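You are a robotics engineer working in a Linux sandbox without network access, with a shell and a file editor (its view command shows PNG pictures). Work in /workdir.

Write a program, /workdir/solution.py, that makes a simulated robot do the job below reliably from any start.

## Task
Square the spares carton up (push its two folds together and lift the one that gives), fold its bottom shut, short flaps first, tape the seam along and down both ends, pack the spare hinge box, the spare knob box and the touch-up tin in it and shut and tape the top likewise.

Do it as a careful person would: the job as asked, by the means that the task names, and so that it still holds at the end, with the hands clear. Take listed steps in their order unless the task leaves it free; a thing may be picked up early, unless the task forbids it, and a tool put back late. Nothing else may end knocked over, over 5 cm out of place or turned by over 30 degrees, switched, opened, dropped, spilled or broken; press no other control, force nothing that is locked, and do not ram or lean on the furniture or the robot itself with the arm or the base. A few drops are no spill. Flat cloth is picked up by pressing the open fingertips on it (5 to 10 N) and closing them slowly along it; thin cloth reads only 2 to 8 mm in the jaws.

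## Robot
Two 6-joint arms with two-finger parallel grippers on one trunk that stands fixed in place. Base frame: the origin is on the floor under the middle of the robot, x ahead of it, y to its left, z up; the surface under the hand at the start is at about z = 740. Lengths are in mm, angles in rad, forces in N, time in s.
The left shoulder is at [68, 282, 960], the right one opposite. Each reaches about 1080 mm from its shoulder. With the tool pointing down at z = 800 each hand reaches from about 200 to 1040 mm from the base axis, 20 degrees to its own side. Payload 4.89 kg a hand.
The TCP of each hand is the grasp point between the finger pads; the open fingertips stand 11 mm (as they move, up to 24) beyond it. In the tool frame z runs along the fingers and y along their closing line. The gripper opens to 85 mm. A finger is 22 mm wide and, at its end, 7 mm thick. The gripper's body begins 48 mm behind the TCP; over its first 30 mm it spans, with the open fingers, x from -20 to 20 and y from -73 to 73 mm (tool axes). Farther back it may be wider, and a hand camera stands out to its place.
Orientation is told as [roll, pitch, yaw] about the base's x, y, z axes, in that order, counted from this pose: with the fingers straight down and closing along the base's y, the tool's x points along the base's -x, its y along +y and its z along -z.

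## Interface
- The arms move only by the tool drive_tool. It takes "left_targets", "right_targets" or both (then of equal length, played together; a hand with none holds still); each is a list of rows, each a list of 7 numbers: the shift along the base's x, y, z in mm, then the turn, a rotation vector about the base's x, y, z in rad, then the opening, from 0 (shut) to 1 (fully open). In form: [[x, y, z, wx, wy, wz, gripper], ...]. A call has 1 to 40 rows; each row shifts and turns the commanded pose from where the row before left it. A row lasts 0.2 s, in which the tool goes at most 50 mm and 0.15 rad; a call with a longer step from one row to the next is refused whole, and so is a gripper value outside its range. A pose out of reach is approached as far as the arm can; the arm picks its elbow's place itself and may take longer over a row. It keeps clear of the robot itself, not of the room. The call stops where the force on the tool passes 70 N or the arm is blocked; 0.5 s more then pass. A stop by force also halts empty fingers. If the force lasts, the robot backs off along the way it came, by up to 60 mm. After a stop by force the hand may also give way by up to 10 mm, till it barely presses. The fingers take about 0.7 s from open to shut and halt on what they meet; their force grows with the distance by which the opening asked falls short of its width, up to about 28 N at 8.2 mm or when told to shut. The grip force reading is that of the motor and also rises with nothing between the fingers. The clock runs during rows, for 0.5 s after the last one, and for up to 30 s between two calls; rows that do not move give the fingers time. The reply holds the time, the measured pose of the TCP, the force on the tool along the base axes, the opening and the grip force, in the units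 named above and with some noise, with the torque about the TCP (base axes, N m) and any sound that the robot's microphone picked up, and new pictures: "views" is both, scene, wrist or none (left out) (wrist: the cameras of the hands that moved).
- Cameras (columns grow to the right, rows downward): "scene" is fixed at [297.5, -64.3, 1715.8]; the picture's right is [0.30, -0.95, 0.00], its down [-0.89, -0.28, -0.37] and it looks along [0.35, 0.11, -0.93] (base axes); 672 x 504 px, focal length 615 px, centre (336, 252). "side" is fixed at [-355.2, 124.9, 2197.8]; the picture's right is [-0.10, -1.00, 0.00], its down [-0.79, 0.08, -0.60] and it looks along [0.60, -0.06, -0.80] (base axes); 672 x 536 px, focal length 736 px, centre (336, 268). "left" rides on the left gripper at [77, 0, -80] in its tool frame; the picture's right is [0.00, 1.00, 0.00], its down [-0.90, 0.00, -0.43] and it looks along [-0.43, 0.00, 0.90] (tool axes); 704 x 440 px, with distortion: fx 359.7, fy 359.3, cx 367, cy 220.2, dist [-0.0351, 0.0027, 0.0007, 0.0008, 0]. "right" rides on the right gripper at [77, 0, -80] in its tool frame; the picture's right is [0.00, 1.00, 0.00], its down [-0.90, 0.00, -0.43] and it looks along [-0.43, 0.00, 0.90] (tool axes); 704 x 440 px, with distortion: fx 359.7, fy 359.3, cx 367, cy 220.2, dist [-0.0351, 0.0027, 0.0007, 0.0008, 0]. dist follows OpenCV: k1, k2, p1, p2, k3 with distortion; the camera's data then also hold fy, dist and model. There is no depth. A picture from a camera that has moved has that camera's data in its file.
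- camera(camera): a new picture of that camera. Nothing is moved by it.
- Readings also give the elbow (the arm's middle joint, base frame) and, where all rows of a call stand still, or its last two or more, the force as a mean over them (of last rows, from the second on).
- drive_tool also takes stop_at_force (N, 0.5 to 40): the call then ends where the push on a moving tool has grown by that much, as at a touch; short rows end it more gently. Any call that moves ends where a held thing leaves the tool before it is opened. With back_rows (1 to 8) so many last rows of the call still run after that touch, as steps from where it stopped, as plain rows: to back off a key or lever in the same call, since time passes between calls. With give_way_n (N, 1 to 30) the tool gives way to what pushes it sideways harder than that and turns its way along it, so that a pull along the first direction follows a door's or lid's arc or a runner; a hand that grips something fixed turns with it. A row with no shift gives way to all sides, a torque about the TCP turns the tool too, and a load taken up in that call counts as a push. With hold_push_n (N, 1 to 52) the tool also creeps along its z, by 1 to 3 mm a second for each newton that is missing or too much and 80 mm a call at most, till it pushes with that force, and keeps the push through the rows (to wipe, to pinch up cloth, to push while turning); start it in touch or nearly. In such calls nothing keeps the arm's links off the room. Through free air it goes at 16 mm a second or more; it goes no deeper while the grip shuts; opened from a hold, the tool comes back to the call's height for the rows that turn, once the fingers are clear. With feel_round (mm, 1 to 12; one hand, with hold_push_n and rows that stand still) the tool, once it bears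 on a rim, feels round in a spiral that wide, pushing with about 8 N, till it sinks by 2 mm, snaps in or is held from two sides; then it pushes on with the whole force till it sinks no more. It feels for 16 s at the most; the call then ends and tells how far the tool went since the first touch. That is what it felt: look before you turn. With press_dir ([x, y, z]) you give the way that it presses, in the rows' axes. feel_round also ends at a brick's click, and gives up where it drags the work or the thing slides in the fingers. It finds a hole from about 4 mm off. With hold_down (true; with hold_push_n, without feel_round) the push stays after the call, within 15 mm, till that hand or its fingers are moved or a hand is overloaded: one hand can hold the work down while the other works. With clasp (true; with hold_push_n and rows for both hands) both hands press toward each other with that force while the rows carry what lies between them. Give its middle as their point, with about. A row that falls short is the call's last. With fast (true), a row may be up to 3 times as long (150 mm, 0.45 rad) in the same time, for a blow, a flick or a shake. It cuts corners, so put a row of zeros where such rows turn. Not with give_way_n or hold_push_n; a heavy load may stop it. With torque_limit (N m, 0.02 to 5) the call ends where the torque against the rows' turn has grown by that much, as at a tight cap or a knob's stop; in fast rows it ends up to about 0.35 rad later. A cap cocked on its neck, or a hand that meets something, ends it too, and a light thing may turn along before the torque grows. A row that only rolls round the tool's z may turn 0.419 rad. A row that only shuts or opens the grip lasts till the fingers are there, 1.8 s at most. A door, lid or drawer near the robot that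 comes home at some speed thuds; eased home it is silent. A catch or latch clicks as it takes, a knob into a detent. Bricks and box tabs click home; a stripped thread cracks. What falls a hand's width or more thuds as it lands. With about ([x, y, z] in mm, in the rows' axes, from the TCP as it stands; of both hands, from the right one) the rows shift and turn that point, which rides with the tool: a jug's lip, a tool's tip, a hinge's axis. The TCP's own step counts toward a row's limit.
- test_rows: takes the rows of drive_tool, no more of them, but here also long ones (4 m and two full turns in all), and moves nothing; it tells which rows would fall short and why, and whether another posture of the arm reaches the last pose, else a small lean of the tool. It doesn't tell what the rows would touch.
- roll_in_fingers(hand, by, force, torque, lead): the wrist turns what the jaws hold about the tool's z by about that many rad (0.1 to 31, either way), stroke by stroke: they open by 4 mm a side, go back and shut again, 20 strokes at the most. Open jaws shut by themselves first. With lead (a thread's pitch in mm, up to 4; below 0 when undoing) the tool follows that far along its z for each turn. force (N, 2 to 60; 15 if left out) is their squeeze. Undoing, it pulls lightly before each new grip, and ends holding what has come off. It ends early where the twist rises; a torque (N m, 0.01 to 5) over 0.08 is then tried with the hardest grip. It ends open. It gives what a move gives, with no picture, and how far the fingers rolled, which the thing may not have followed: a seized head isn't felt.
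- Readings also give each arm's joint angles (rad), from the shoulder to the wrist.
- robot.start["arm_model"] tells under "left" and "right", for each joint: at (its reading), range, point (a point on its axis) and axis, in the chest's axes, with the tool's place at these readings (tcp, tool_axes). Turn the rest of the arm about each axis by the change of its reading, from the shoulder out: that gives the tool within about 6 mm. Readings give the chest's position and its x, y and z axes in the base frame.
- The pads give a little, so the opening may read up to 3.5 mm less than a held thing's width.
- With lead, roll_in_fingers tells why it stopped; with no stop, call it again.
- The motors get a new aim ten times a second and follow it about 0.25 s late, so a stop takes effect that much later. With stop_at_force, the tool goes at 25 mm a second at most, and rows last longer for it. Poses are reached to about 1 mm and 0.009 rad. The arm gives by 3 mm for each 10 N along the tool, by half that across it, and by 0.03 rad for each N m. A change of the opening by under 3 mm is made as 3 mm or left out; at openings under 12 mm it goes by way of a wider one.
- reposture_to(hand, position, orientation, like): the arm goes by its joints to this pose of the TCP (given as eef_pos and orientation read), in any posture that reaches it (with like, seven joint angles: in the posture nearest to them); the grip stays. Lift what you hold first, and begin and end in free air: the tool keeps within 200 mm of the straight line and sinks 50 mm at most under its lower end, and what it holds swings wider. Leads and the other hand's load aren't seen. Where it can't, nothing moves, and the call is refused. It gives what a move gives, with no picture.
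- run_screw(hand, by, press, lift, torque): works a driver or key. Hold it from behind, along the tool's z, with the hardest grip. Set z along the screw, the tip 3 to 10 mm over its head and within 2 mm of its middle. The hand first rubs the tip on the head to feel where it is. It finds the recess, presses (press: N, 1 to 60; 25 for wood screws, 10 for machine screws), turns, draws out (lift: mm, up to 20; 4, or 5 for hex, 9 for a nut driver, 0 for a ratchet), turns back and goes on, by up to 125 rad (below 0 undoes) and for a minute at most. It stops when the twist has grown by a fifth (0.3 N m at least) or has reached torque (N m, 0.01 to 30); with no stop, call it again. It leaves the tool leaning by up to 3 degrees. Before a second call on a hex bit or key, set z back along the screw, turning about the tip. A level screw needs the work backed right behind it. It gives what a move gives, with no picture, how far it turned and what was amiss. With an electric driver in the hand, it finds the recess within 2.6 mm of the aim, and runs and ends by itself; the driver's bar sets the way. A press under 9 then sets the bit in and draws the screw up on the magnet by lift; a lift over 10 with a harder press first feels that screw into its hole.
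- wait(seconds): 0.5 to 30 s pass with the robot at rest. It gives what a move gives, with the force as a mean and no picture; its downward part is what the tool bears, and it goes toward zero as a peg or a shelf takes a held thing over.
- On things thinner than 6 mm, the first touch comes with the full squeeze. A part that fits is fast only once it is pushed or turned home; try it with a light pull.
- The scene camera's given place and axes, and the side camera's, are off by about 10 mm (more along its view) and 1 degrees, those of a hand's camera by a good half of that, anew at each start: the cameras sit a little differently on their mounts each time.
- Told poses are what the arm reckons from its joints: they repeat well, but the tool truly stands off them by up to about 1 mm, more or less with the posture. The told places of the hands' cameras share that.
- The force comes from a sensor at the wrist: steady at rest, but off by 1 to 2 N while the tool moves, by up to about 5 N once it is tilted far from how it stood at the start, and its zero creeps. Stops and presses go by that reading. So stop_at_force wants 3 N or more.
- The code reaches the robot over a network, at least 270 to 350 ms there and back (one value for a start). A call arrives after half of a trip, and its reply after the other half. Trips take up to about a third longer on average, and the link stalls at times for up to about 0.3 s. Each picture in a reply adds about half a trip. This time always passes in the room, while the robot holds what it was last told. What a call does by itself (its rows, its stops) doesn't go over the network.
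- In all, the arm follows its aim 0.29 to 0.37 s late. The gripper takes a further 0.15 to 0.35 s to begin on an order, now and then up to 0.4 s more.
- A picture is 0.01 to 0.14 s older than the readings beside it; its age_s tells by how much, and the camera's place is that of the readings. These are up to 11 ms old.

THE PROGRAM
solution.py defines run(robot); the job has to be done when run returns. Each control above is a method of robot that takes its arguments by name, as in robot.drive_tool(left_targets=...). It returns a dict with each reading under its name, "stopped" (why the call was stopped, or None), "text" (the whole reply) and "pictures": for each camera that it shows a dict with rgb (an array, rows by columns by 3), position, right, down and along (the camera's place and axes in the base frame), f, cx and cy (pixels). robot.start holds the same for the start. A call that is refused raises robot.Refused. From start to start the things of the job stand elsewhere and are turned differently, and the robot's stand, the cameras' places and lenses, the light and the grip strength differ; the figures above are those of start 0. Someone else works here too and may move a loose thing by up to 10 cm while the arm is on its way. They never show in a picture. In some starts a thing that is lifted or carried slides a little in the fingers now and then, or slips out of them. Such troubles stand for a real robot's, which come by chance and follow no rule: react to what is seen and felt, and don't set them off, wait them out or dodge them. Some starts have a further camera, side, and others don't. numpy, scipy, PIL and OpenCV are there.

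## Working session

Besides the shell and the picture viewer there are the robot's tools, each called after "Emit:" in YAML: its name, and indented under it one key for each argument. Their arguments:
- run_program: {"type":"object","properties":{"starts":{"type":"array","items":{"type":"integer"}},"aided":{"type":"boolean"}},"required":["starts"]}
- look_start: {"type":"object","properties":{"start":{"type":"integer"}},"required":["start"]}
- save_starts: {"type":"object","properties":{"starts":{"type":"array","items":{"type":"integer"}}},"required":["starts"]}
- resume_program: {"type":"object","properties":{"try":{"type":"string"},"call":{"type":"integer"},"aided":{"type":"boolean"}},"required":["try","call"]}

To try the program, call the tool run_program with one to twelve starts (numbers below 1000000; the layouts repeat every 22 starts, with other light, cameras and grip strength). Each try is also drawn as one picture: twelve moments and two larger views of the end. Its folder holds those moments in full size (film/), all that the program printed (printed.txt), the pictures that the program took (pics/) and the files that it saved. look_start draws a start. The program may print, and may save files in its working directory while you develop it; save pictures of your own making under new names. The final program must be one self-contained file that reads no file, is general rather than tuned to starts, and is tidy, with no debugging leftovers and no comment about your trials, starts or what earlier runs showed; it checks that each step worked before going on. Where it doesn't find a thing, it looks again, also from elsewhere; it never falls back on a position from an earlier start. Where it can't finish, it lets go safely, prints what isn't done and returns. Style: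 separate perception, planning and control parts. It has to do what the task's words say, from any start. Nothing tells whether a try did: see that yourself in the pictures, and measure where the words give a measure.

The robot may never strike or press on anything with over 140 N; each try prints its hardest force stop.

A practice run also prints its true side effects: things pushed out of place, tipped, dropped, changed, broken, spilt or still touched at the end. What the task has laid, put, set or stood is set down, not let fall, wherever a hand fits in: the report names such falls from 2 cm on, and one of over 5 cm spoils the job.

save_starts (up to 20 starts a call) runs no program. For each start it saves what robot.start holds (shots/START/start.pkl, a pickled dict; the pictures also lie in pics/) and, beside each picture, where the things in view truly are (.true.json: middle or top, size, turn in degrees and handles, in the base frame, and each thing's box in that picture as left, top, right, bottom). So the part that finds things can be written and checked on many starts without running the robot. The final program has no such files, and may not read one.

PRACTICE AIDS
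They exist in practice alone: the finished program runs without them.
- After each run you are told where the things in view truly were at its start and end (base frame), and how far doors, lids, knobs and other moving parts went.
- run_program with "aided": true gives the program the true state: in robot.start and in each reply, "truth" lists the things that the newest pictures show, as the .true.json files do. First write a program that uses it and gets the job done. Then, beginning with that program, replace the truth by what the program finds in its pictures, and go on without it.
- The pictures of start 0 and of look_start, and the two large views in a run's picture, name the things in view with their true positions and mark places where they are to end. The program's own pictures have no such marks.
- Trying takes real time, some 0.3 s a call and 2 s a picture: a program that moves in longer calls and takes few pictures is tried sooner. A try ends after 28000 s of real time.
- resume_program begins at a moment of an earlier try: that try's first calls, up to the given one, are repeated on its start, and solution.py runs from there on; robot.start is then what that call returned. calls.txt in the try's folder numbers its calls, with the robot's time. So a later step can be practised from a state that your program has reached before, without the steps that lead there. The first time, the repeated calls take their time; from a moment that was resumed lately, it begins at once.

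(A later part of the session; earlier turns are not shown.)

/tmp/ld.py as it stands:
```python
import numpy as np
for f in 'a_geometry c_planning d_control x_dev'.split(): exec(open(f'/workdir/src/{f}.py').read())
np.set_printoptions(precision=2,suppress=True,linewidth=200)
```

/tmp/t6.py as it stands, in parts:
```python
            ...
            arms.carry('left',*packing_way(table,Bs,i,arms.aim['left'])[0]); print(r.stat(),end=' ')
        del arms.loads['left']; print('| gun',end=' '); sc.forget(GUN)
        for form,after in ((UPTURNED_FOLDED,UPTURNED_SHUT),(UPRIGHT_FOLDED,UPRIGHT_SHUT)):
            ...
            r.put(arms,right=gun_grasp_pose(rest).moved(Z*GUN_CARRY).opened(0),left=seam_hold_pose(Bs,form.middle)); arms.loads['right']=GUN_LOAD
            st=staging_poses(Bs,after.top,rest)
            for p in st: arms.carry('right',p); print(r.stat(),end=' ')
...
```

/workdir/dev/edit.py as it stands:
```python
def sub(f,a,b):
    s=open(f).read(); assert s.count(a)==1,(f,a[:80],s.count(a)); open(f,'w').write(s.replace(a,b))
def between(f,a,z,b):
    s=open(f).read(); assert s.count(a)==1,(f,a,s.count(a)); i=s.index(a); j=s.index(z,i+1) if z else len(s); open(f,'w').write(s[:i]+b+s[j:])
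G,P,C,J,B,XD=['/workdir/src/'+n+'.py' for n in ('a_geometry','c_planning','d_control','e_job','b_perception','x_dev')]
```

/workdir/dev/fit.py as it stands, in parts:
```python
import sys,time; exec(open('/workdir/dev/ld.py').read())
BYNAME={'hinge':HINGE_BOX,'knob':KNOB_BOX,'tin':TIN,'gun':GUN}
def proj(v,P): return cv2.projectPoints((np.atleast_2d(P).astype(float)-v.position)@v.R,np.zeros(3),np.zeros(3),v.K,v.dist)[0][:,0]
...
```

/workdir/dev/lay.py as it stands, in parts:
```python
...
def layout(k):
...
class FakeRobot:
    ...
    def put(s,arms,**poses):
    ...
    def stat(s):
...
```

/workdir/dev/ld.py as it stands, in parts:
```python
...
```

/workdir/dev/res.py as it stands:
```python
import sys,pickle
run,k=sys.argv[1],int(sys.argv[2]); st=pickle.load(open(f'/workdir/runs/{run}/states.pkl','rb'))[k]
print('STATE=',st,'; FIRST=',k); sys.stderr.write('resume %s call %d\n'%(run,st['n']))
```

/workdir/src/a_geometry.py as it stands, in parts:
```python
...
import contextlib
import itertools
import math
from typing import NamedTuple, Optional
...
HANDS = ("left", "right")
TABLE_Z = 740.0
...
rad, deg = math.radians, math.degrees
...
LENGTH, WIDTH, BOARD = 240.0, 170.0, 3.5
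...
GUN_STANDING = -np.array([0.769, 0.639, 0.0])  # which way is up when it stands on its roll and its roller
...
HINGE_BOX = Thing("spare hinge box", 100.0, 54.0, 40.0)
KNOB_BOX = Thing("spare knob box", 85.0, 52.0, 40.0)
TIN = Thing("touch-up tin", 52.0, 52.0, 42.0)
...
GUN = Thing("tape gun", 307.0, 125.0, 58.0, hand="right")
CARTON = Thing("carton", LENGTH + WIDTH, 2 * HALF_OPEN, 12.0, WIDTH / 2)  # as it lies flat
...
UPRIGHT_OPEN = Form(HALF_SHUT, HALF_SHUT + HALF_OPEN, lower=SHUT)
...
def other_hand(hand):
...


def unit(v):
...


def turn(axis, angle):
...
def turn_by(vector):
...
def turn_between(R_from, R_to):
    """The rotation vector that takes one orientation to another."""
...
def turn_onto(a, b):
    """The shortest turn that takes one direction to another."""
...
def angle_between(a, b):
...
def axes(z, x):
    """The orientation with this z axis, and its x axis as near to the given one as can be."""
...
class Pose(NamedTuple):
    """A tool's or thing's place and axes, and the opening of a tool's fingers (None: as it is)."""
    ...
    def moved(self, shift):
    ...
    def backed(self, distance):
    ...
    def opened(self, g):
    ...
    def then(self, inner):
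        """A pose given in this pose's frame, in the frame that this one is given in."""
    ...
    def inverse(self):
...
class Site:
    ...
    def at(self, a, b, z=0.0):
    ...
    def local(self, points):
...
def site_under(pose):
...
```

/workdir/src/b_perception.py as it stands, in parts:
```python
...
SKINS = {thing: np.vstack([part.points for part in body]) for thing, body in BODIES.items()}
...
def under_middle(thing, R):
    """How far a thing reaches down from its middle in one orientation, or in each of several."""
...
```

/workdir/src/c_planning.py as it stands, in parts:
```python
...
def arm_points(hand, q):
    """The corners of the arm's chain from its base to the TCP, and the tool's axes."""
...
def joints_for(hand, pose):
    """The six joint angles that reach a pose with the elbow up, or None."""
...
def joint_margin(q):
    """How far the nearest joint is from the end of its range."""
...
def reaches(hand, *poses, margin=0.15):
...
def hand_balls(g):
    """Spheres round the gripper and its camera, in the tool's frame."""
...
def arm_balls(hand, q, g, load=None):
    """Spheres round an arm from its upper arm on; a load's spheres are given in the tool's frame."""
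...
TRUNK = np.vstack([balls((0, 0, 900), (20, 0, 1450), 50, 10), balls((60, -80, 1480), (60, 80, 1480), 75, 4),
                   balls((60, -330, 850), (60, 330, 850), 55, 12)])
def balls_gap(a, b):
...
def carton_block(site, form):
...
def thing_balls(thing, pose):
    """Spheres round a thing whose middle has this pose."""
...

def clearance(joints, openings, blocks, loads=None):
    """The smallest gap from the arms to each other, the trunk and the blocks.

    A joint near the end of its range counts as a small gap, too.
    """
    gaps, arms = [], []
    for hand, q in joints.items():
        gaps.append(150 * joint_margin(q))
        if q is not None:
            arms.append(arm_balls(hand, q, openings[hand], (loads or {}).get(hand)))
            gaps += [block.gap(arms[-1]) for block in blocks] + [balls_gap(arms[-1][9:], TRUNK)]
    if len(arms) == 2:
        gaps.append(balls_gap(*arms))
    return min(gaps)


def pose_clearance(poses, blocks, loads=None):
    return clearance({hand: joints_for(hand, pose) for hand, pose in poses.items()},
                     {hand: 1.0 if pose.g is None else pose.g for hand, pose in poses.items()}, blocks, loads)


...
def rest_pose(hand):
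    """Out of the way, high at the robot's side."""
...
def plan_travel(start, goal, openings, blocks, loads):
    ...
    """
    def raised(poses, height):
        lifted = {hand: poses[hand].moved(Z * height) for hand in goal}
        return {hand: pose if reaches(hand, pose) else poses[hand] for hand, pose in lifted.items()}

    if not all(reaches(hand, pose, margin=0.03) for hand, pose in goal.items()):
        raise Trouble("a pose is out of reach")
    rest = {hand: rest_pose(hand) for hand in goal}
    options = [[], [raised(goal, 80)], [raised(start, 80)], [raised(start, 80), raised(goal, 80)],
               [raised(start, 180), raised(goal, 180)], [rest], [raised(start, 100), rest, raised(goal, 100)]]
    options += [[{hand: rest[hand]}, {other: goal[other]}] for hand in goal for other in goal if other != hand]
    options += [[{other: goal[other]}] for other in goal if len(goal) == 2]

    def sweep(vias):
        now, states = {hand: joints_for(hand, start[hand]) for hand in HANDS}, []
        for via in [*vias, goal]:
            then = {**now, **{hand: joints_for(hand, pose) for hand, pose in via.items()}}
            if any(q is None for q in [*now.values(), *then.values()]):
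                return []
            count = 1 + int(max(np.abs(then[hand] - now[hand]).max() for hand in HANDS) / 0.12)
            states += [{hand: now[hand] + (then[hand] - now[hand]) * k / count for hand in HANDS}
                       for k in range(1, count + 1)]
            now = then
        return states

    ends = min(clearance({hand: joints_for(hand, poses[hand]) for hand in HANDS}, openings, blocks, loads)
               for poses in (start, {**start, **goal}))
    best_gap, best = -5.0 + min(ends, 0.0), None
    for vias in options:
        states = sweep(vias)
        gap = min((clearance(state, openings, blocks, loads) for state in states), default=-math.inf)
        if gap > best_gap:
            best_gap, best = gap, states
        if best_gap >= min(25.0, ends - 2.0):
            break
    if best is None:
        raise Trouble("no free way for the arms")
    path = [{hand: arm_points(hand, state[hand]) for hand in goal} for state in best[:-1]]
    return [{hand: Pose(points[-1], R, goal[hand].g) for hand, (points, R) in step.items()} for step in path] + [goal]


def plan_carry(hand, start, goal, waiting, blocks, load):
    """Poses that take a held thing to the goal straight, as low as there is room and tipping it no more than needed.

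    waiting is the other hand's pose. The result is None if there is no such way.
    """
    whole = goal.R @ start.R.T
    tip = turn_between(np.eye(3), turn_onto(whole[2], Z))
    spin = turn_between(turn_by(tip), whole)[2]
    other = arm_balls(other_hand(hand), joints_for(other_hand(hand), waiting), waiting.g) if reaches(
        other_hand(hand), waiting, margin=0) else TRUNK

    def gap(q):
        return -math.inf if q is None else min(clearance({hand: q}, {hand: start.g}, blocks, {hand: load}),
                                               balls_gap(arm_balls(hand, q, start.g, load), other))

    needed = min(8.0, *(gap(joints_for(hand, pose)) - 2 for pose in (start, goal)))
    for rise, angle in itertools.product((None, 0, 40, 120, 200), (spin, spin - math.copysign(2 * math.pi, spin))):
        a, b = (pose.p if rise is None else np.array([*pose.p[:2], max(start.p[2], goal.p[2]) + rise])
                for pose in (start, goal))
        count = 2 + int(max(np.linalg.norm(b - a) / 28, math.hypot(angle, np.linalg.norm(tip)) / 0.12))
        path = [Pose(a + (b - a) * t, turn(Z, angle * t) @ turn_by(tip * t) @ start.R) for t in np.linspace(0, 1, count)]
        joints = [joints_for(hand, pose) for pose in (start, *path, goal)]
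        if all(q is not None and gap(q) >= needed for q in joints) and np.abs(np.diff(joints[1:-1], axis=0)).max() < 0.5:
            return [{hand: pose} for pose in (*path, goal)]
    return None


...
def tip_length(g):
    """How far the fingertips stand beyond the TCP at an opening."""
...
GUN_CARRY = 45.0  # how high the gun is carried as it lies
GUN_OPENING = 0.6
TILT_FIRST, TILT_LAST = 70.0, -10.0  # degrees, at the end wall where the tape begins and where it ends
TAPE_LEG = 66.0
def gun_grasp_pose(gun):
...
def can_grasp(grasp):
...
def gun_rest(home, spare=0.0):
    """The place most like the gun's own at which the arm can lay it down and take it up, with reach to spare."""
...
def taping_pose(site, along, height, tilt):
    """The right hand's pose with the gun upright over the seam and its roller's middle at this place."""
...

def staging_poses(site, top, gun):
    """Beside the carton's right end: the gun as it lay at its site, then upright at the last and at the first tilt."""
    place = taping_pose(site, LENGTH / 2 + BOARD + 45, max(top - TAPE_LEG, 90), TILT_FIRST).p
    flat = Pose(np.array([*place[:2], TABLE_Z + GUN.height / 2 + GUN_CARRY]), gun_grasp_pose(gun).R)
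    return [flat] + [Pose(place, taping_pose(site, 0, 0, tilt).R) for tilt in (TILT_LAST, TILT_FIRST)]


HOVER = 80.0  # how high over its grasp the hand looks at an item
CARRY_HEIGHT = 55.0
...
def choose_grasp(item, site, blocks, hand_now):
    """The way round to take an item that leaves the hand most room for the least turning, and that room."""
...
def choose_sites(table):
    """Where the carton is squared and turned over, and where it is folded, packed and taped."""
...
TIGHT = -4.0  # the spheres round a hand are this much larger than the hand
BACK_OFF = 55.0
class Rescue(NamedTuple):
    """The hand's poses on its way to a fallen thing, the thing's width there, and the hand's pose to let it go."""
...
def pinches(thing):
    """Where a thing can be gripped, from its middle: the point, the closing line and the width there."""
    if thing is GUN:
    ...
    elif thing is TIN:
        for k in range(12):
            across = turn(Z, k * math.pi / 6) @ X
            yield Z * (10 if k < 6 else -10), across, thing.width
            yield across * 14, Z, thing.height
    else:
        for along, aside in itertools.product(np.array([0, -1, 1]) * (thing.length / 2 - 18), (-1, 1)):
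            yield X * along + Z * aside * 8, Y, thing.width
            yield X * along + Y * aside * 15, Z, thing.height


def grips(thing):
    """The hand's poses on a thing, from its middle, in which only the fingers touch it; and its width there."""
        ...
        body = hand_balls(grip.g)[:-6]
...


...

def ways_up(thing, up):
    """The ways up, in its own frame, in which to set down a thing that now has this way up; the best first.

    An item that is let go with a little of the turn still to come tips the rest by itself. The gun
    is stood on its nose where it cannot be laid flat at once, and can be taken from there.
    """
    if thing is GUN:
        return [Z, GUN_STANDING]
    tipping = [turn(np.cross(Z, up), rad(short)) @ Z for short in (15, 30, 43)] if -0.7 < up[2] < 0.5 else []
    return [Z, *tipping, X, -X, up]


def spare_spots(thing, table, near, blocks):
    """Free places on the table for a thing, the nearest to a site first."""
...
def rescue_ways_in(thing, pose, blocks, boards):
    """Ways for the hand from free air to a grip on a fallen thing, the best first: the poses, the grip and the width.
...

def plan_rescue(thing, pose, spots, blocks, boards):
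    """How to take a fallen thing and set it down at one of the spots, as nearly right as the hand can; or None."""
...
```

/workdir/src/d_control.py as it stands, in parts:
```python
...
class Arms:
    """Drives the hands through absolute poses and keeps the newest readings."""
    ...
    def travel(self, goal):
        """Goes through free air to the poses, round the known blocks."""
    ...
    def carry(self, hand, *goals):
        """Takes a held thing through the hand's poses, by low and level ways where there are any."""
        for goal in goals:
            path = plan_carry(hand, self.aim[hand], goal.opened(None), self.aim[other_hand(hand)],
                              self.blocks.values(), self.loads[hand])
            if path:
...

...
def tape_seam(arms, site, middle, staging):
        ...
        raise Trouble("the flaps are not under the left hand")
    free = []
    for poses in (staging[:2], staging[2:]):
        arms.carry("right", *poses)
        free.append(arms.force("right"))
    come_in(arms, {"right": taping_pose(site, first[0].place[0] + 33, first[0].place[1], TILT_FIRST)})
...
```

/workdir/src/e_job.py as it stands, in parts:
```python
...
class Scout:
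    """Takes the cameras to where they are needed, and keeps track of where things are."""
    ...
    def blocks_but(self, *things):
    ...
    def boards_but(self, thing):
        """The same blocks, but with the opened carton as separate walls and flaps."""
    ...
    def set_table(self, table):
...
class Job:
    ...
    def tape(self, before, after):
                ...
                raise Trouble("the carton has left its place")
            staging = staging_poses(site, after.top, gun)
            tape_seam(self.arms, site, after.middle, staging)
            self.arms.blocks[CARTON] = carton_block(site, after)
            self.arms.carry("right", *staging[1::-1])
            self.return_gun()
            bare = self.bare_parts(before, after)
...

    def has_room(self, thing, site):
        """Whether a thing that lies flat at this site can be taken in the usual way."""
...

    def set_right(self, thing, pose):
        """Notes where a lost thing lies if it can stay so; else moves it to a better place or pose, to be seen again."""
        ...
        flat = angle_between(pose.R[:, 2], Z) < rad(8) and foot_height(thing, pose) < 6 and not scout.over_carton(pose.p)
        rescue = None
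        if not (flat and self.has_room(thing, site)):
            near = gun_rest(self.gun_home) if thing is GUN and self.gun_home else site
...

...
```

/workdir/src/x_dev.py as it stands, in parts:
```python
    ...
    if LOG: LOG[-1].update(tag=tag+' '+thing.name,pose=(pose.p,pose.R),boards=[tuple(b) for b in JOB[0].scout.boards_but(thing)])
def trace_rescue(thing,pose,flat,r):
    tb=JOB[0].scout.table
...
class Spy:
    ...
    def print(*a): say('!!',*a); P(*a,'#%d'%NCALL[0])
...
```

```bash
cd /workdir; cat > /tmp/e4.py <<'E'
exec(open('/workdir/dev/edit.py').read())
between(P,'def clearance(joints','def pose_clearance','''def clearance(joints, openings, blocks, loads=None, moving=HANDS):
    """The smallest gap from the arms to each other, and from the moving ones to the trunk and the blocks.

    A joint near the end of its range counts as a small gap, too.
    """
    arms = {hand: arm_balls(hand, q, openings[hand], (loads or {}).get(hand)) for hand, q in joints.items() if q is not None}
    gaps = [balls_gap(*arms.values())] if len(arms) == 2 else []
    for hand in joints.keys() & moving:
        gaps.append(150 * joint_margin(joints[hand]))
        if hand in arms:
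            gaps += [block.gap(arms[hand]) for block in blocks] + [balls_gap(arms[hand][9:], TRUNK)]
    return min(gaps)


''')
sub(P,'for hand in HANDS}, openings, blocks, loads)\n','for hand in HANDS}, openings, blocks, loads, goal)\n')
sub(P,'clearance(state, openings, blocks, loads) for','clearance(state, openings, blocks, loads, goal) for')
sub(P,'if best_gap >= min(25.0, ends - 2.0):','if best_gap >= min(8.0 if loads.keys() & goal else 25.0, ends - 2.0):')
between(P,'def plan_carry(','    for rise, angle in','''def plan_carry(hand, poses, goal, blocks, loads):
    """Poses that take a held thing to the goal straight, as low as there is room and tipping it no more than needed.

    poses holds where both hands are. The result is None if there is no such way.
    """
    start, whole = poses[hand], goal.R @ poses[hand].R.T
    tip = turn_between(np.eye(3), turn_onto(whole[2], Z))
    spin = turn_between(turn_by(tip), whole)[2]
    now, openings = {hand: joints_for(hand, poses[hand]) for hand in HANDS}, {hand: poses[hand].g for hand in HANDS}

    def gap(q):
        return clearance(now | {hand: q}, openings, blocks, loads, [hand])

    needed = min(8.0, *(gap(joints_for(hand, pose)) - 2 for pose in (start, goal)))
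''')
sub(C,'''plan_carry(hand, self.aim[hand], goal.opened(None), self.aim[other_hand(hand)],
                              self.blocks.values(), self.loads[hand])''','''plan_carry(hand, self.aim, goal.opened(None), self.blocks.values(), self.loads)''')
between(P,'def staging_poses','HOVER = 80','''def staging_poses(table, site, top, gun):
    """Beside the carton's right end: the gun as it lay at its site, then upright at the last and at the first tilt."""
    place = taping_pose(site, LENGTH / 2 + BOARD + 45, max(top - TAPE_LEG, 90), TILT_FIRST).p
    flat = Pose(table.at(table.local(place)[0], 100, GUN.height / 2 + GUN_CARRY), gun_grasp_pose(gun).R)
    return [flat] + [Pose(place, taping_pose(site, 0, 0, tilt).R) for tilt in (TILT_LAST, TILT_FIRST)]


''')
sub(J,'staging_poses(site, after.top, gun)','staging_poses(self.scout.table, site, after.top, gun)')
sub(C,'''    free = []
    for poses in (staging[:2], staging[2:]):
        arms.carry("right", *poses)
''','''    arms.carry("right", staging[0])
    free = []
    for pose in staging[1:]:
        arms.travel({"right": pose})
''')
sub(J,'''            self.arms.carry("right", *staging[1::-1])
''','''            self.arms.carry("right", staging[1])
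            self.arms.travel({"right": staging[0]})
''')
E
python3 /tmp/e4.py; sed -i 's/st=staging_poses(Bs/st=staging_poses(table,Bs/; s/for p in st: arms.carry(.right.,p); print/for j,p in enumerate(st): (arms.travel({"right":p}) if j else arms.carry("right",p)); print/; s/for p in (\*st\[1::-1\],\(.*\)): arms.carry(.right.,p); print/for j,p in enumerate((*st[1::-1],\1)): (arms.travel({"right":p}) if j==1 else arms.carry("right",p)); print/' /tmp/t6.py; sed -i "s/; print('| gun',end=' ')/; print('| gun %.0f'%pose_clearance({'right':staging_poses(table,Bs,190,gun_rest(gun))[0].opened(0)},list(furniture(table).values()),{'right':GUN_LOAD}),end=' ')/" /tmp/t6.py; python3 /tmp/t6.py | sed 's/.*| gun/gun/'
```

```text
gun 47 12/74 48/359 16/279 29/442 48/271 12/74 ; 12/74 48/324 21/324 24/360 48/324 12/74 ; 1s
gun 47 12/74 52/359 17/279 29/442 52/271 12/74 ; 12/74 52/324 22/324 24/360 52/324 12/74 ; 1s
gun 47 14/74 47/359 15/279 29/442 47/270 14/74 ; 14/74 47/324 21/324 24/360 47/324 14/74 ; 1s
gun 47 14/74 52/359 16/279 29/442 52/270 14/74 ; 14/74 52/324 22/324 24/360 52/324 14/74 ; 1s
gun 47 14/74 52/359 16/279 29/442 52/270 14/74 ; 14/74 52/324 22/324 24/360 52/324 14/74 ; 1s
gun 47 15/74 47/359 15/279 29/442 47/270 15/74 ; 15/74 47/324 21/324 24/360 47/324 15/74 ; 1s
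gun 47 15/74 37/359 15/279 29/442 37/272 15/74 ; 15/74 37/324 21/324 24/360 37/324 15/74 ; 1s
gun 47 13/74 48/359 16/279 29/442 48/271 13/74 ; 13/74 48/324 21/324 24/360 48/324 13/74 ; 1s
gun 47 15/74 48/359 16/279 29/442 48/271 15/74 ; 15/74 48/324 21/324 24/360 48/324 15/74 ; 1s
gun 47 16/74 47/359 15/279 29/442 47/270 16/74 ; 16/74 47/324 20/324 24/360 47/324 16/74 ; 1s
gun 47 14/74 47/359 15/279 29/442 47/270 14/74 ; 14/74 47/324 20/324 24/360 47/324 14/74 ; 1s
gun 47 13/74 47/359 15/279 29/442 47/270 13/74 ; 13/74 47/324 20/324 24/360 47/324 13/74 ; 1s
gun 48 16/74 36/359 14/279 29/442 36/273 17/74 ; 16/74 36/324 20/324 24/360 36/240 17/74 ; 1s
gun 47 14/74 47/359 16/279 29/442 47/271 14/74 ; 14/74 47/324 21/324 24/360 47/324 14/74 ; 1s
gun 47 14/74 48/359 16/279 29/442 48/271 14/74 ; 14/74 48/324 21/324 24/360 48/324 14/74 ; 1s
gun 47 17/74 39/359 15/279 29/442 39/272 18/74 ; 17/74 39/324 21/324 24/360 39/324 18/74 ; 1s
gun 47 17/74 40/359 17/279 29/442 40/272 17/74 ; 17/74 40/324 22/324 24/360 40/324 17/74 ; 1s
gun 47 17/74 38/359 15/279 29/442 38/272 18/74 ; 17/74 38/324 20/324 24/360 38/324 18/74 ; 1s
gun 48 17/74 35/359 15/279 29/442 35/273 17/74 ; 17/74 35/324 21/324 24/360 35/324 17/74 ; 1s
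gun 48 17/74 35/359 15/279 29/442 35/273 17/74 ; 17/74 35/324 21/324 24/360 35/324 17/74 ; 1s
gun 47 14/74 47/359 15/279 29/442 47/270 14/74 ; 14/74 47/324 21/324 24/360 47/324 14/74 ; 1s
gun 47 14/74 48/359 16/279 29/442 48/271 14/74 ; 14/74 48/324 21/324 24/360 48/324 14/74 ; 1s
```

```bash
cd /workdir; cat > /tmp/t8.py <<'E'
exec(open('/workdir/dev/lay.py').read())
rng=np.random.default_rng(1)
def desc(thing,pose,r,table):
    if not r: return 'NONE'
    g=pose.inverse().then(r.way_in[-1]); rest=r.release.then(g.inverse())
    return 'lean%.0f w%.0f -> %s up%s lean%.0f'%(deg(angle_between(r.way_in[-1].R[:,2],-Z)),r.width,table.local(rest.p)[:2].astype(int),np.round(rest.R[2],1)+0,deg(angle_between(r.release.R[:,2],-Z))),rest
def chain(thing,pose,sc,r,arms,gun):
    out=''
    for k in range(4):
        t0=time.time(); near=gun_rest(gun) if thing is GUN else site_under(pose); bl=sc.blocks_but(thing)
        res=plan_rescue(thing,pose,spare_spots(thing,sc.table,near,bl),bl,sc.boards_but(thing))
        if not res: return out+' NONE %.0fs'%(time.time()-t0)
        d,rest=desc(thing,pose,res,sc.table); h=thing.hand; g=res.way_in[-1]
        r.put(arms,left=rest_pose('left').opened(1),right=rest_pose('right').opened(1)); r.put(arms,**{h:g.moved(Z*max(res.way_in[0].p[2]-g.p[2]-25,55))})
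        arms.loads[h]=thing_balls(thing,g.inverse().then(pose))
        try: arms.carry(h,res.release.moved(Z*70))
        except Trouble as e: d+=' TROUBLE %s'%e
        del arms.loads[h]; out+=' | '+d+' '+r.stat()+' %.0fs'%(time.time()-t0)
        if rest.R[2,2]>0.7: return out
        pose=rest
    return out+' LOOP'
for k in (0,9,17):
    T,table,gun=layout(k); r=FakeRobot(); arms=Arms(r); sc=Scout(arms,None); sc.set_table(table); A,Bs=choose_sites(table)
    sc.places[CARTON]=Bs; sc.carton_form=UPRIGHT_OPEN; arms.blocks[CARTON]=carton_block(Bs,UPRIGHT_OPEN); s_c=table.local(Bs.origin)[0]
    for name,up in (('flat',Z),('flip',-Z),('flip',-Z),('E3',GUN_STANDING),('E3',GUN_STANDING),('E1',unit((.117,.99,0))),('E2',unit((.33,-.94,0)))):
        R=turn(Z,rng.uniform(0,6.28))@turn_onto(up,Z); xy=(rng.uniform(s_c+270,800),rng.uniform(120,200)); pose=Pose(table.at(*xy,under_middle(GUN,R)),R)
        print(k,name,np.int_(xy),chain(GUN,pose,sc,r,arms,gun))
    for thing,up,inside in ((HINGE_BOX,Y,0),(HINGE_BOX,-Z,0),(KNOB_BOX,X,0),(TIN,X,0),(TIN,-Z,0),(HINGE_BOX,Z,1),(HINGE_BOX,Y,1),(KNOB_BOX,-Z,1),(TIN,X,1),(TIN,X,1),(TIN,Z,1)):
        R=turn(Z,rng.uniform(0,6.28))@turn_onto(up+1e-4,Z); ext=np.abs(SKINS[thing]@R.T@Bs.R).max(axis=0)
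        p=Bs.at(rng.uniform(-1,1)*(120-ext[0]),rng.uniform(-1,1)*(85-ext[1]),3.5) if inside else table.at(rng.uniform(70,s_c+50),rng.uniform(290,310))
        pose=Pose(p+Z*under_middle(thing,R),R)
        print(k,thing.name[-9:],up,'in' if inside else 'out',Bs.local(p)[:2].astype(int),chain(thing,pose,sc,r,arms,gun))
E
timeout 560 python3 /tmp/t8.py
```

```text
0 flat [791 131]  | lean0 w23 -> [816 218] up[0. 0. 1.] lean0 23/99 0s
0 flip [683 153]  NONE 0s
0 flip [699 163]  NONE 0s
0 E3 [758 163]  | lean50 w23 -> [816 218] up[0. 0. 1.] lean56 19/220 0s
0 E3 [764 144]  | lean57 w23 -> [816 218] up[0. 0. 1.] lean45 21/197 0s
0 E1 [652 152]  NONE 0s
0 E2 [674 180]  | lean53 w26 -> [770 210] up[-0.8 -0.6  0. ] lean17 16/212 0s | lean57 w23 -> [815 219] up[0. 0. 1.] lean45 26/197 0s
0 hinge box [0. 1. 0.] out [-100  185]  | lean0 w40 -> [130 250] up[0.  0.7 0.7] lean47 13/152 0s
0 hinge box [-0. -0. -1.] out [-20 165]  NONE 0s
0  knob box [1. 0. 0.] out [-209  200]  | lean34 w52 -> [ 90 290] up[0. 0. 1.] lean56 19/188 0s
0 ch-up tin [1. 0. 0.] out [-225  195]  | lean0 w42 -> [ 90 290] up[1. 0. 0.] lean0 11/109 1s | lean34 w52 -> [ 90 290] up[0. 0. 1.] lean56 20/101 1s
0 ch-up tin [-0. -0. -1.] out [-57 178]  | lean11 w52 -> [169 249] up[ 0.  0. -1.] lean11 55/221 1s | lean34 w52 -> [170 249] up[1. 0. 0.] lean56 41/215 1s | lean0 w52 -> [170 250] up[0.5 0.  0.9] lean60 14/109 1s
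<NOLEVEL>0 hinge box [0. 0. 1.] in [ 3 -2]  | lean11 w54 -> [569 209] up[0. 0. 1.] lean11 24/300 0s
0 hinge box [0. 1. 0.] in [22 23]  | lean0 w40 -> [129 169] up[0.  0.7 0.7] lean47 18/236 0s
0  knob box [-0. -0. -1.] in [-34  32]  | lean34 w52 -> [130 170] up[-1.  0.  0.] lean56 31/252 0s | lean34 w52 -> [129 169] up[0. 0. 1.] lean56 18/128 0s
0 ch-up tin [1. 0. 0.] in [ 1 27]  | lean0 w52 -> [170 130] up[0.5 0.  0.9] lean60 19/219 1s
0 ch-up tin [1. 0. 0.] in [60 23]  NONE 1s
0 ch-up tin [0. 0. 1.] in [-58  35]  | lean34 w52 -> [169 129] up[0. 0. 1.] lean34 16/215 1s
9 flat [533 188]  | lean45 w23 -> [815 219] up[0. 0. 1.] lean45 16/139 0s
9 flip [764 157]  NONE 0s
9 flip [512 171]  NONE 0s
9 E3 [752 142]  | lean17 w26 -> [770 150] up[-0.8 -0.6  0. ] lean17 17/212 0s | lean57 w23 -> [816 219] up[0. 0. 1.] lean45 26/197 0s
9 E3 [695 184]  | lean57 w23 -> [816 219] up[0. 0. 1.] lean45 18/197 0s
9 E1 [553 158]  NONE 0s
9 E2 [632 167]  | lean31 w26 -> [769 150] up[-0.8 -0.6  0. ] lean39 42/216 0s | lean57 w23 -> [816 219] up[0. 0. 1.] lean45 23/197 0s
9 hinge box [0. 1. 0.] out [-33 166]  | lean11 w40 -> [ 90 330] up[0. 1. 0.] lean11 9/112 0s | lean0 w40 -> [ 90 330] up[0.  0.7 0.7] lean47 13/112 0s
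9 hinge box [-0. -0. -1.] out [ 13 164]  NONE 0s
9  knob box [1. 0. 0.] out [-11 153]  | lean0 w52 -> [ 90 330] up[0.5 0.  0.9] lean60 22/257 0s
9 ch-up tin [1. 0. 0.] out [-167  155]  | lean22 w52 -> [ 90 330] up[0.3 0.  1. ] lean53 30/226 1s
9 ch-up tin [-0. -0. -1.] out [-98 149]  | lean11 w52 -> [ 90 330] up[ 0.  0. -1.] lean11 46/221 1s | lean34 w52 -> [ 90 330] up[1. 0. 0.] lean56 30/152 1s | lean0 w42 -> [ 90 330] up[1. 0. 0.] lean0 5/109 2s | lean0 w42 -> [ 90 330] up[1. 0. 0.] lean0 6/109 2s LOOP
9 hinge box [0. 0. 1.] in [-47  -6]  | lean11 w54 -> [ 89 329] up[0. 0. 1.] lean11 16/220 0s
9 hinge box [0. 1. 0.] in [-35  -5]  | lean0 w40 -> [ 89 330] up[0.  0.7 0.7] lean47 17/236 1s
9  knob box [-0. -0. -1.] in [ 20 -13]  | lean0 w52 -> [ 90 330] up[ 0.  0. -1.] lean0 22/222 0s | lean34 w52 -> [ 90 330] up[1. 0. 0.] lean56 30/149 1s | lean23 w52 -> [ 90 330] up[0.3 0.  1. ] lean52 16/133 1s
<NOLEVEL>9 ch-up tin [1. 0. 0.] in [27 -7]  | lean11 w42 -> [449  89] up[1. 0. 0.] lean11 80/448 2s | lean11 w42 -> [449 129] up[1. 0. 0.] lean11 6/109 1s | lean11 w42 -> [449 129] up[1. 0. 0.] lean11 5/109 1s NONE 1s
9 ch-up tin [1. 0. 0.] in [26 36]  | lean0 w42 -> [ 90 330] up[1. 0. 0.] lean0 17/226 1s | lean34 w52 -> [ 89 330] up[0. 0. 1.] lean56 25/141 1s
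<NOLEVEL>9 ch-up tin [0. 0. 1.] in [  8 -36]  | lean11 w52 -> [449 249] up[0. 0. 1.] lean11 30/403 1s
17 flat [535 140]  | lean45 w23 -> [814 217] up[0. 0. 1.] lean45 17/99 0s
17 flip [540 181]  NONE 0s
17 flip [495 150]  | lean45 w23 -> [814 217] up[-0.8 -0.6  0. ] lean57 26/212 0s | lean57 w23 -> [814 217] up[0. 0. 1.] lean45 18/197 0s
17 E3 [682 156]  | lean57 w23 -> [814 217] up[0. 0. 1.] lean45 24/197 0s
<NOLEVEL>17 E3 [743 178]  | lean17 w26 -> [700 150] up[-0.8 -0.6  0. ] lean17 10/212 0s | lean57 w23 -> [814 217] up[0. 0. 1.] lean45 24/193 1s
17 E1 [606 149]  NONE 0s
<NOLEVEL>17 E2 [521 142]  | lean53 w26 -> [699 150] up[-0.8 -0.6  0. ] lean17 18/212 0s | lean57 w23 -> [814 217] up[0. 0. 1.] lean45 24/193 1s
17 hinge box [0. 1. 0.] out [-36 168]  | lean0 w40 -> [ 90 330] up[0.  0.7 0.7] lean47 18/152 1s
17 hinge box [-0. -0. -1.] out [ 36 162]  | lean0 w54 -> [ 90 330] up[ 0.  0. -1.] lean0 13/98 0s | lean0 w54 -> [ 90 329] up[ 0.  0. -1.] lean0 46/138 0s | lean34 w54 -> [ 90 330] up[1. 0. 0.] lean56 32/152 0s | lean34 w54 -> [ 90 330] up[0. 0. 1.] lean56 18/143 0s
17  knob box [1. 0. 0.] out [  9 168]  | lean45 w52 -> [ 90 330] up[0. 0. 1.] lean45 28/162 0s
17 ch-up tin [1. 0. 0.] out [ -8 154]  | lean22 w52 -> [ 89 290] up[0.3 0.  1. ] lean53 30/226 1s
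17 ch-up tin [-0. -0. -1.] out [-53 161]  | lean34 w52 -> [ 90 290] up[1. 0. 0.] lean56 37/215 1s | lean0 w52 -> [ 89 289] up[0.5 0.  0.9] lean60 13/95 1s
<NOLEVEL>17 hinge box [0. 0. 1.] in [ 37 -14]  | lean11 w54 -> [409 130] up[0. 0. 1.] lean11 20/300 1s
17 hinge box [0. 1. 0.] in [  3 -26]  | lean0 w40 -> [ 90 330] up[0.  0.7 0.7] lean47 17/236 1s
17  knob box [-0. -0. -1.] in [-15 -15]  | lean0 w52 -> [ 89 330] up[ 0.  0. -1.] lean0 17/222 1s | lean0 w52 -> [ 89 330] up[ 0.  0. -1.] lean0 46/138 1s | lean34 w52 -> [ 90 330] up[1. 0. 0.] lean56 33/177 1s | lean34 w52 -> [ 90 330] up[0. 0. 1.] lean56 18/128 1s
17 ch-up tin [1. 0. 0.] in [-69  25]  | lean11 w52 -> [ 90 290] up[0.7 0.  0.7] lean58 33/218 1s
17 ch-up tin [1. 0. 0.] in [-19 -31]  | lean0 w52 -> [ 89 289] up[0.5 0.  0.9] lean60 17/219 1s
17 ch-up tin [0. 0. 1.] in [-20  56]  NONE 1s
```

```bash
cd /workdir; cat > /tmp/e5.py <<'E'
exec(open('/workdir/dev/edit.py').read())
sub(G,'import itertools\n','import functools\nimport itertools\n')
sub(P,'''    options = [[], [raised(goal, 80)], [raised(start, 80)], [raised(start, 80), raised(goal, 80)],
''','''    low, high = sorted((start, goal), key=lambda poses: sum(poses[hand].p[2] for hand in goal))
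    options = [[], [raised(low, 80)], [raised(high, 80)], [raised(start, 80), raised(goal, 80)],
''')
between(P,'        for k in range(12):\n            across = turn(Z','    else:\n        for along, aside in itertools.product(np','''        for k in range(12):
            yield from ((Z * height, turn(Z, k * math.pi / 12) @ X, thing.width) for height in (10, -10))
            yield turn(Z, k * math.pi / 6) @ X * 14, Z, thing.height
''')
between(P,'def grips(thing):','def ways_up','''@functools.cache
def grips(thing):
    """The hand's poses on a thing, from its middle, in which only the fingers touch it; each with its width there."""
    skin, found = np.column_stack([SKINS[thing][::3], np.zeros(len(SKINS[thing][::3]))]), []
    for (point, line, width), angle, side in itertools.product(pinches(thing), np.arange(32) * math.pi / 16, (-1, 1)):
        along = turn(line, angle) @ (X if abs(line[2]) > 0.5 else Z)
        grip = Pose(point, axes(along, np.cross(line * side, along)), (width + (26 if thing is GUN else 13)) / 85)
        body = hand_balls(grip.g)[:-6]
        if balls_gap(np.column_stack([grip.p + body[:, :3] @ grip.R.T, body[:, 3]]), skin) >= TIGHT:
            found.append((grip, width))
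    return found


def clears_table(pose):
    """Whether the hand's body and fingertips are clear of the table, also as the fingers close."""
    up, body = pose.R[2], hand_balls(pose.g)[:-6]
    tips = np.abs(up[:2]) @ (11, 42.5 * pose.g + 7) - up[2] * tip_length(pose.g - 0.15)
    return up[2] < 0.3 and pose.p[2] - TABLE_Z > max(tips + 0.5, (body[:, 3] - body[:, :3] @ up).max() + TIGHT)


def room_at(hand, pose, blocks):
    """The room that the arm has in a pose low over the table, and on its way back from there."""
    if not (clears_table(pose) and reaches(hand, pose, pose.backed(BACK_OFF), pose.backed(BACK_OFF).moved(Z * 60))):
        return -math.inf
    if arm_points(hand, joints_for(hand, pose))[0][:-1, 2].min() < TABLE_Z + 60:
        return -math.inf
    return min(pose_clearance({hand: pose.backed(distance)}, blocks) for distance in (0, BACK_OFF))


''')
sub(P,'''        return [Z, GUN_STANDING]
''','''        return [Z, GUN_STANDING, up]
''')
sub(P,'''    is stood on its nose where it cannot be laid flat at once, and can be taken from there.
''','''    is stood on its nose where it cannot be laid flat at once. Last, a thing may just be moved.
''')
between(P,'def plan_rescue(',None,'''def plan_rescue(thing, pose, spots, blocks, boards, moves):
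    """The first of at most so many moves that set a fallen thing right at one of the spots; or None."""
    hand, ways = thing.hand, rescue_ways_in(thing, pose, blocks, boards)
    for up in ways_up(thing, pose.R[2]):
        last, tries = up[2] > 0.7, 6
        level = turn_onto(up, Z)
        level = Pose(Z * (TABLE_Z + under_middle(thing, level)), level)
        fitting = [way for way in ways if clears_table(level.then(way[1]))][:24] if last or moves > 1 else []
        for spot, yaw in itertools.product(spots, (0, 1, -1, 2, -2, 3, -3, 4, -4, 5, -5, 6)):
            rest = Pose(spot.origin * (1, 1, 0), turn(Z, spot.yaw + yaw * math.pi / 6)).then(level)
            way = next((way for way in fitting if room_at(hand, rest.then(way[1]), blocks) >= 0), None)
            if way is None or any(block.gap(thing_balls(thing, rest)) < 5 for block in blocks):
                continue
            if can_take(thing, site_under(rest), blocks) if last else plan_rescue(thing, rest, spots, blocks, boards, moves - 1):
                return Rescue(way[0], way[2], rest.then(way[1]))
            tries -= not last and moves > 2
            if not tries:
                break
    return None

''')
sub(P,'''def ways_up(thing, up):''','''def can_take(thing, site, blocks):
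    """Whether a thing that lies flat at this site can be taken in the usual way."""
    if thing is not GUN:
        return choose_grasp(thing, site, blocks, rest_pose("left"))[1] >= 0
    grasp = gun_grasp_pose(site).opened(GUN_OPENING)
    return can_grasp(grasp) and room_at("right", grasp, blocks) >= 0


def ways_up(thing, up):''')
between(J,'    def has_room(self','    def set_right','')
between(J,'        rescue = None\n','        trace_rescue','''        blocks, boards, rescue = scout.blocks_but(thing), scout.boards_but(thing), None
        if not (flat and can_take(thing, site, blocks)):
            near = gun_rest(self.gun_home) if thing is GUN and self.gun_home else site
            spots = spare_spots(thing, scout.table, near, blocks)
            rescue = next(filter(None, (plan_rescue(thing, pose, spots, blocks, boards, moves) for moves in (1, 2, 3))), None)
''')
E
python3 /tmp/e5.py; python3 - <<'E'
s=open('/tmp/t8.py').read()
s=s.replace("res=plan_rescue(thing,pose,spare_spots(thing,sc.table,near,bl),bl,sc.boards_but(thing))","res=next(filter(None,(plan_rescue(thing,pose,spare_spots(thing,sc.table,near,bl),bl,sc.boards_but(thing),m) for m in (1,2,3))),None)")
s=s.replace("for k in (0,9,17):","for k in map(int,sys.argv[1:]):").replace("rng=np","import sys\nrng=np")
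open('/tmp/t8.py','w').write(s)
E
(timeout 280 python3 -u /tmp/t8.py 0 > /tmp/o0 2>&1 & timeout 280 python3 -u /tmp/t8.py 17 > /tmp/o17 2>&1; wait); cat /tmp/o0 /tmp/o17 | sed 's/\. / /g; s/\.\]/]/g'
```

```text
0 flat [791 131]  | lean0 w23 -> [816 218] up[0 0 1] lean0 23/99 0s
<NOLEVEL>0 flip [683 153]  | lean11 w23 -> [816 218] up[-0.8 -0.6  0 ] lean81 50/292 1s | lean50 w23 -> [816 219] up[0 0 1] lean56 18/220 0s
<NOLEVEL>0 flip [699 163]  | lean34 w23 -> [816 218] up[-0.8 -0.6  0 ] lean65 29/212 1s | lean57 w23 -> [816 218] up[0 0 1] lean45 18/197 0s
0 E3 [758 163]  | lean50 w23 -> [816 218] up[0 0 1] lean56 19/220 0s
0 E3 [764 144]  | lean57 w23 -> [816 218] up[0 0 1] lean45 21/197 0s
<NOLEVEL>0 E1 [652 152]  | lean18 w26 -> [816 218] up[0.1 1  0 ] lean18 20/98 7s | lean52 w26 -> [816 219] up[-0.8 -0.6  0 ] lean85 44/208 1s | lean57 w23 -> [816 219] up[0 0 1] lean45 18/197 0s
0 E2 [674 180]  | lean76 w26 -> [816 218] up[-0.8 -0.6  0 ] lean6 18/212 1s | lean57 w23 -> [815 219] up[0 0 1] lean45 18/197 0s
0 hinge box [0 1 0] out [-100  185]  | lean0 w40 -> [130 250] up[0  0.7 0.7] lean47 13/152 0s
0 hinge box [-0 -0 -1] out [-20 165]  NONE 0s
0  knob box [1 0 0] out [-209  200]  | lean0 w52 -> [ 90 290] up[0.3 0  1 ] lean75 17/137 1s
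0 ch-up tin [1 0 0] out [-225  195]  | lean11 w52 -> [ 90 290] up[0.5 0  0.9] lean49 13/109 1s
0 ch-up tin [-0 -0 -1] out [-57 178]  | lean0 w52 -> [169 250] up[ 0  0 -1] lean0 25/221 138s | lean34 w52 -> [170 250] up[1 0 0] lean56 41/215 2s | lean0 w52 -> [170 250] up[0.7 0  0.7] lean47 11/95 1s
0 hinge box [0 0 1] in [ 3 -2]  | lean11 w54 -> [130 130] up[0 0 1] lean11 17/220 0s
0 hinge box [0 1 0] in [22 23]  | lean0 w40 -> [129 169] up[0  0.7 0.7] lean47 18/236 0s
0  knob box [-0 -0 -1] in [-34  32]  | lean23 w52 -> [129 169] up[-1  0  0] lean68 31/257 1s | lean56 w52 -> [130 169] up[0 0 1] lean34 18/122 0s
0 ch-up tin [1 0 0] in [ 1 27]  | lean0 w42 -> [169 130] up[0.7 0  0.7] lean47 18/233 1s
0 ch-up tin [1 0 0] in [60 23]  NONE 1s
0 ch-up tin [0 0 1] in [-58  35]  | lean11 w52 -> [169 129] up[0 0 1] lean11 17/223 1s
17 flat [782 131]  | lean22 w23 -> [699 150] up[0 0 1] lean22 20/99 0s
<NOLEVEL>17 flip [559 153]  | lean11 w23 -> [770 210] up[-0.8 -0.6  0 ] lean81 78/443 2s | lean45 w23 -> [814 217] up[0 0 1] lean68 18/220 0s
<NOLEVEL>17 flip [593 163]  | lean22 w23 -> [770 210] up[-0.8 -0.6  0 ] lean73 40/212 2s | lean45 w23 -> [814 217] up[0 0 1] lean68 18/220 0s
17 E3 [713 163]  | lean45 w23 -> [814 217] up[0 0 1] lean68 19/220 0s
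17 E3 [725 144]  | lean57 w23 -> [814 217] up[0 0 1] lean45 21/197 0s
<NOLEVEL>17 E1 [496 152]  | lean18 w26 -> [814 217] up[0.1 1  0 ] lean18 32/218 5s | lean52 w26 -> [814 217] up[-0.8 -0.6  0 ] lean85 26/208 0s | lean57 w23 -> [814 217] up[0 0 1] lean45 18/197 0s
<NOLEVEL>17 E2 [541 180]  | lean42 w26 -> [770 150] up[-0.8 -0.6  0 ] lean28 16/212 2s | lean57 w23 -> [814 217] up[0 0 1] lean45 24/192 0s
17 hinge box [0 1 0] out [ -8 172]  | lean0 w40 -> [ 90 330] up[0  0.7 0.7] lean47 15/152 0s
17 hinge box [-0 -0 -1] out [ 28 158]  | lean23 w54 -> [ 89 329] up[-1  0  0] lean68 41/240 1s | lean22 w54 -> [ 90 329] up[-0.3  0   1 ] lean52 15/148 0s
17  knob box [1 0 0] out [-59 179]  | lean0 w52 -> [ 90 330] up[0.3 0  1 ] lean75 17/137 0s
17 ch-up tin [1 0 0] out [-67 173]  | lean22 w52 -> [ 90 290] up[0.3 0  1 ] lean53 17/106 1s
17 ch-up tin [-0 -0 -1] out [ 11 168]  | lean0 w52 -> [130 289] up[ 0  0 -1] lean0 25/221 105s | lean34 w52 -> [130 290] up[1 0 0] lean56 45/215 2s | lean0 w52 -> [ 90 290] up[0.5 0  0.9] lean60 15/155 1s
17 hinge box [0 0 1] in [ 3 -2]  | lean11 w54 -> [ 90 330] up[0 0 1] lean11 16/220 0s
17 hinge box [0 1 0] in [22 23]  | lean0 w40 -> [ 90 329] up[0  0.7 0.7] lean47 17/236 0s
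17  knob box [-0 -0 -1] in [-34  32]  | lean23 w52 -> [ 90 330] up[-1  0  0] lean68 25/257 1s | lean22 w52 -> [ 89 329] up[-0.3  0   1 ] lean52 15/133 0s
17 ch-up tin [1 0 0] in [ 1 27]  | lean0 w52 -> [130 290] up[0.7 0  0.7] lean47 18/219 1s
17 ch-up tin [1 0 0] in [60 23]  NONE 1s
17 ch-up tin [0 0 1] in [-58  35]  | lean34 w52 -> [129 290] up[0 0 1] lean34 16/215 1s
```

```bash
cd /workdir; cat > /tmp/e6.py <<'E'
exec(open('/workdir/dev/edit.py').read())
between(P,'        last, tries = up[2] > 0.7, 6','    return None\n','''        upright, level = up[2] > 0.7, turn_onto(up, Z)
        level = Pose(Z * (TABLE_Z + under_middle(thing, level)), level)
        fitting = [way for way in ways if (upright or moves > 1) and clears_table(level.then(way[1]))][:24]
        for rest, (way_in, grip, width) in itertools.islice(set_downs(thing, level, fitting, spots, blocks),
                                                            None if upright else 36 // moves ** 2):
            if (can_take(thing, site_under(rest), blocks) if upright
                    else plan_rescue(thing, rest, spots[:3], blocks, boards, moves - 1)):
                return Rescue(way_in, width, rest.then(grip))
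''')
sub(P,'def plan_rescue(','''def set_downs(thing, level, ways, spots, blocks):
    """The poses, a level one turned and shifted to the spots, in which one of these ways' grips can set a thing down."""
    for spot, yaw in itertools.product(spots, (0, 3, -3, 6, 1, -1, 2, -2, 4, -4, 5, -5)):
        rest = Pose(spot.origin * (1, 1, 0), turn(Z, spot.yaw + yaw * math.pi / 6)).then(level)
        if ways and all(block.gap(thing_balls(thing, rest)) >= 5 for block in blocks):
            fitting = (way for way in ways if room_at(thing.hand, rest.then(way[1]), blocks) >= 0)
            yield from ((rest, way) for way in itertools.islice(fitting, 1))


def plan_rescue(''')
sub(P,'''    hand, ways = thing.hand, rescue_ways_in(thing, pose, blocks, boards)
''','''    ways = rescue_ways_in(thing, pose, blocks, boards)
''')
E
python3 /tmp/e6.py; (timeout 200 python3 -u /tmp/t8.py 0 > /tmp/o0 2>&1 & timeout 200 python3 -u /tmp/t8.py 9 > /tmp/o17 2>&1; wait); cat /tmp/o0 /tmp/o17 | sed 's/\. / /g; s/\.\]/]/g' | grep -E 'NONE|LOOP|TROUB|Error|[0-9][0-9]s|[5-9]s'; python3 dev/res.py 042_start61 14 > dev/g2.py; echo "PEEK=False; ATTEMPTS=2" >> dev/g2.py; ./b.sh src/x_dev.py dev/g2.py
```

```text
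0 hinge box [-0 -0 -1] out [-20 165]  NONE 0s
0 ch-up tin [-0 -0 -1] out [-57 178]  | lean0 w52 -> [169 250] up[ 0  0 -1] lean0 25/221 11s | lean34 w52 -> [170 250] up[1 0 0] lean56 41/215 3s | lean0 w52 -> [170 250] up[0.7 0  0.7] lean47 11/95 1s
0 ch-up tin [1 0 0] in [60 23]  NONE 1s
9 hinge box [-0 -0 -1] out [-21 159]  NONE 0s
9 ch-up tin [-0 -0 -1] out [-46 165]  | lean0 w52 -> [ 90 329] up[ 0  0 -1] lean0 51/221 12s | lean34 w52 -> [ 90 329] up[1 0 0] lean56 30/215 4s | lean0 w52 -> [ 90 330] up[0.3 0  1 ] lean75 50/306 1s
9  knob box [-0 -0 -1] in [-35  36]  NONE 1s
9 ch-up tin [1 0 0] in [58 21]  NONE 12s
resume 042_start61 call 382
```

```bash
cd /workdir; tail -3 solution.py | cut -c1-200; ls runs/042_start61
```

```text
        print=P; P('calls',NCALL[0],'real %.0f'%(time.time()-t0)); open('out.txt','w').write('\n'.join(OUT)+'\n'); pickle.dump(LOG,open('log.pkl','wb')); pickle.dump(states,open('states.pkl','wb'))
STATE= {'n': 382, 'err': {'left': [3.4179760461148745, -1.839008245117161, 8.947645689623617, 0.00023631078143022697, 0.003950743555838339, 0.0009071478389556866], 'right': [1.52409949068116, 1.579596
PEEK=False; ATTEMPTS=2
calls.txt
film
film.png
log.pkl
out.txt
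pics
printed.txt
solution.py
states.pkl
```

Emit:
resume_program:
  try: "042_start61"
  call: 382
  aided: true

```text
start 61: the program ran to its end; ended at 1381 s after 108 calls; force stops 0; side effects: none; picture: runs/043_start61/film.png
truly, at the start (base frame, mm): spares carton middle [767.0, -131.0, 742.0], turned -45.0 degrees; spare hinge box middle [539.0, -69.0, 760.0], turned 27.0 degrees; spares carton inside top [736.0, -162.0, 828.0], turned -45.0 degrees; spare knob box middle [619.0, 11.0, 760.0], turned 145.0 degrees; touch-up tin middle [629.0, 192.0, 761.0], turned -15.0 degrees; spares carton back bottom flap middle [821.0, -317.0, 752.0], turned to 0.0 degrees (shut 90.0, open 0.0); spares carton front bottom flap middle [701.0, -197.0, 742.0], turned to 0.0 degrees (shut 90.0, open 0.0); spares carton left bottom flap middle [679.0, -170.0, 749.0], turned to 0.0 degrees (shut 90.0, open 0.0); spares carton right bottom flap middle [849.0, -339.0, 745.0], turned to -0.0 degrees (shut 90.0, open 0.0); spares carton back wall middle [887.0, -251.0, 752.0], turned to 178.0 degrees (shut 90.0, open 0.0); spares carton left wall middle [742.0, -106.0, 749.0], turned to 2.0 degrees (shut 90.0, open 0.0); spares carton right wall middle [912.0, -276.0, 745.0], turned to 2.0 degrees (shut 90.0, open 0.0); spares carton back top flap middle [954.0, -185.0, 752.0], turned to 0.0 degrees (shut 90.0, open 0.0)
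truly, at the end (base frame, mm): spares carton middle [635.0, 42.0, 792.0], turned -38.0 degrees; spare hinge box middle [560.0, -51.0, 763.0], turned -128.0 degrees; spares carton inside top [581.0, -26.0, 748.0], turned -38.0 degrees; spare knob box middle [561.0, -47.0, 803.0], turned -129.0 degrees; touch-up tin middle [611.0, 16.0, 764.0], turned 23.0 degrees
truly, parts that move: spares carton back bottom flap turns from 90 (shut) to 0 (open) degrees: 0 at the start, 0 to 90.3 on the way, 90 at the end; spares carton front bottom flap turns from 90 (shut) to 0 (open) degrees: 0 at the start, 0 to 90.3 on the way, 90 at the end; spares carton left bottom flap turns from 90 (shut) to 0 (open) degrees: 0 at the start, 0 to 160.9 on the way, 89.7 at the end; spares carton right bottom flap turns from 90 (shut) to 0 (open) degrees: -0 at the start, -0 to 166.9 on the way, 89.7 at the end; spares carton back wall turns from 90 (shut) to 0 (open) degrees: 178 at the start, 52 to 178 on the way, 90.2 at the end; spares carton left wall turns from 90 (shut) to 0 (open) degrees: 2 at the start, 2 to 128 on the way, 89.8 at the end; spares carton right wall turns from 90 (shut) to 0 (open) degrees: 2 at the start, 2 to 128 on the way, 89.8 at the end; spares carton back top flap turns from 90 (shut) to 0 (open) degrees: 0 at the start, 0 to 90.3 on the way, 90.2 at the end
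DONE
calls 490 real 421
```

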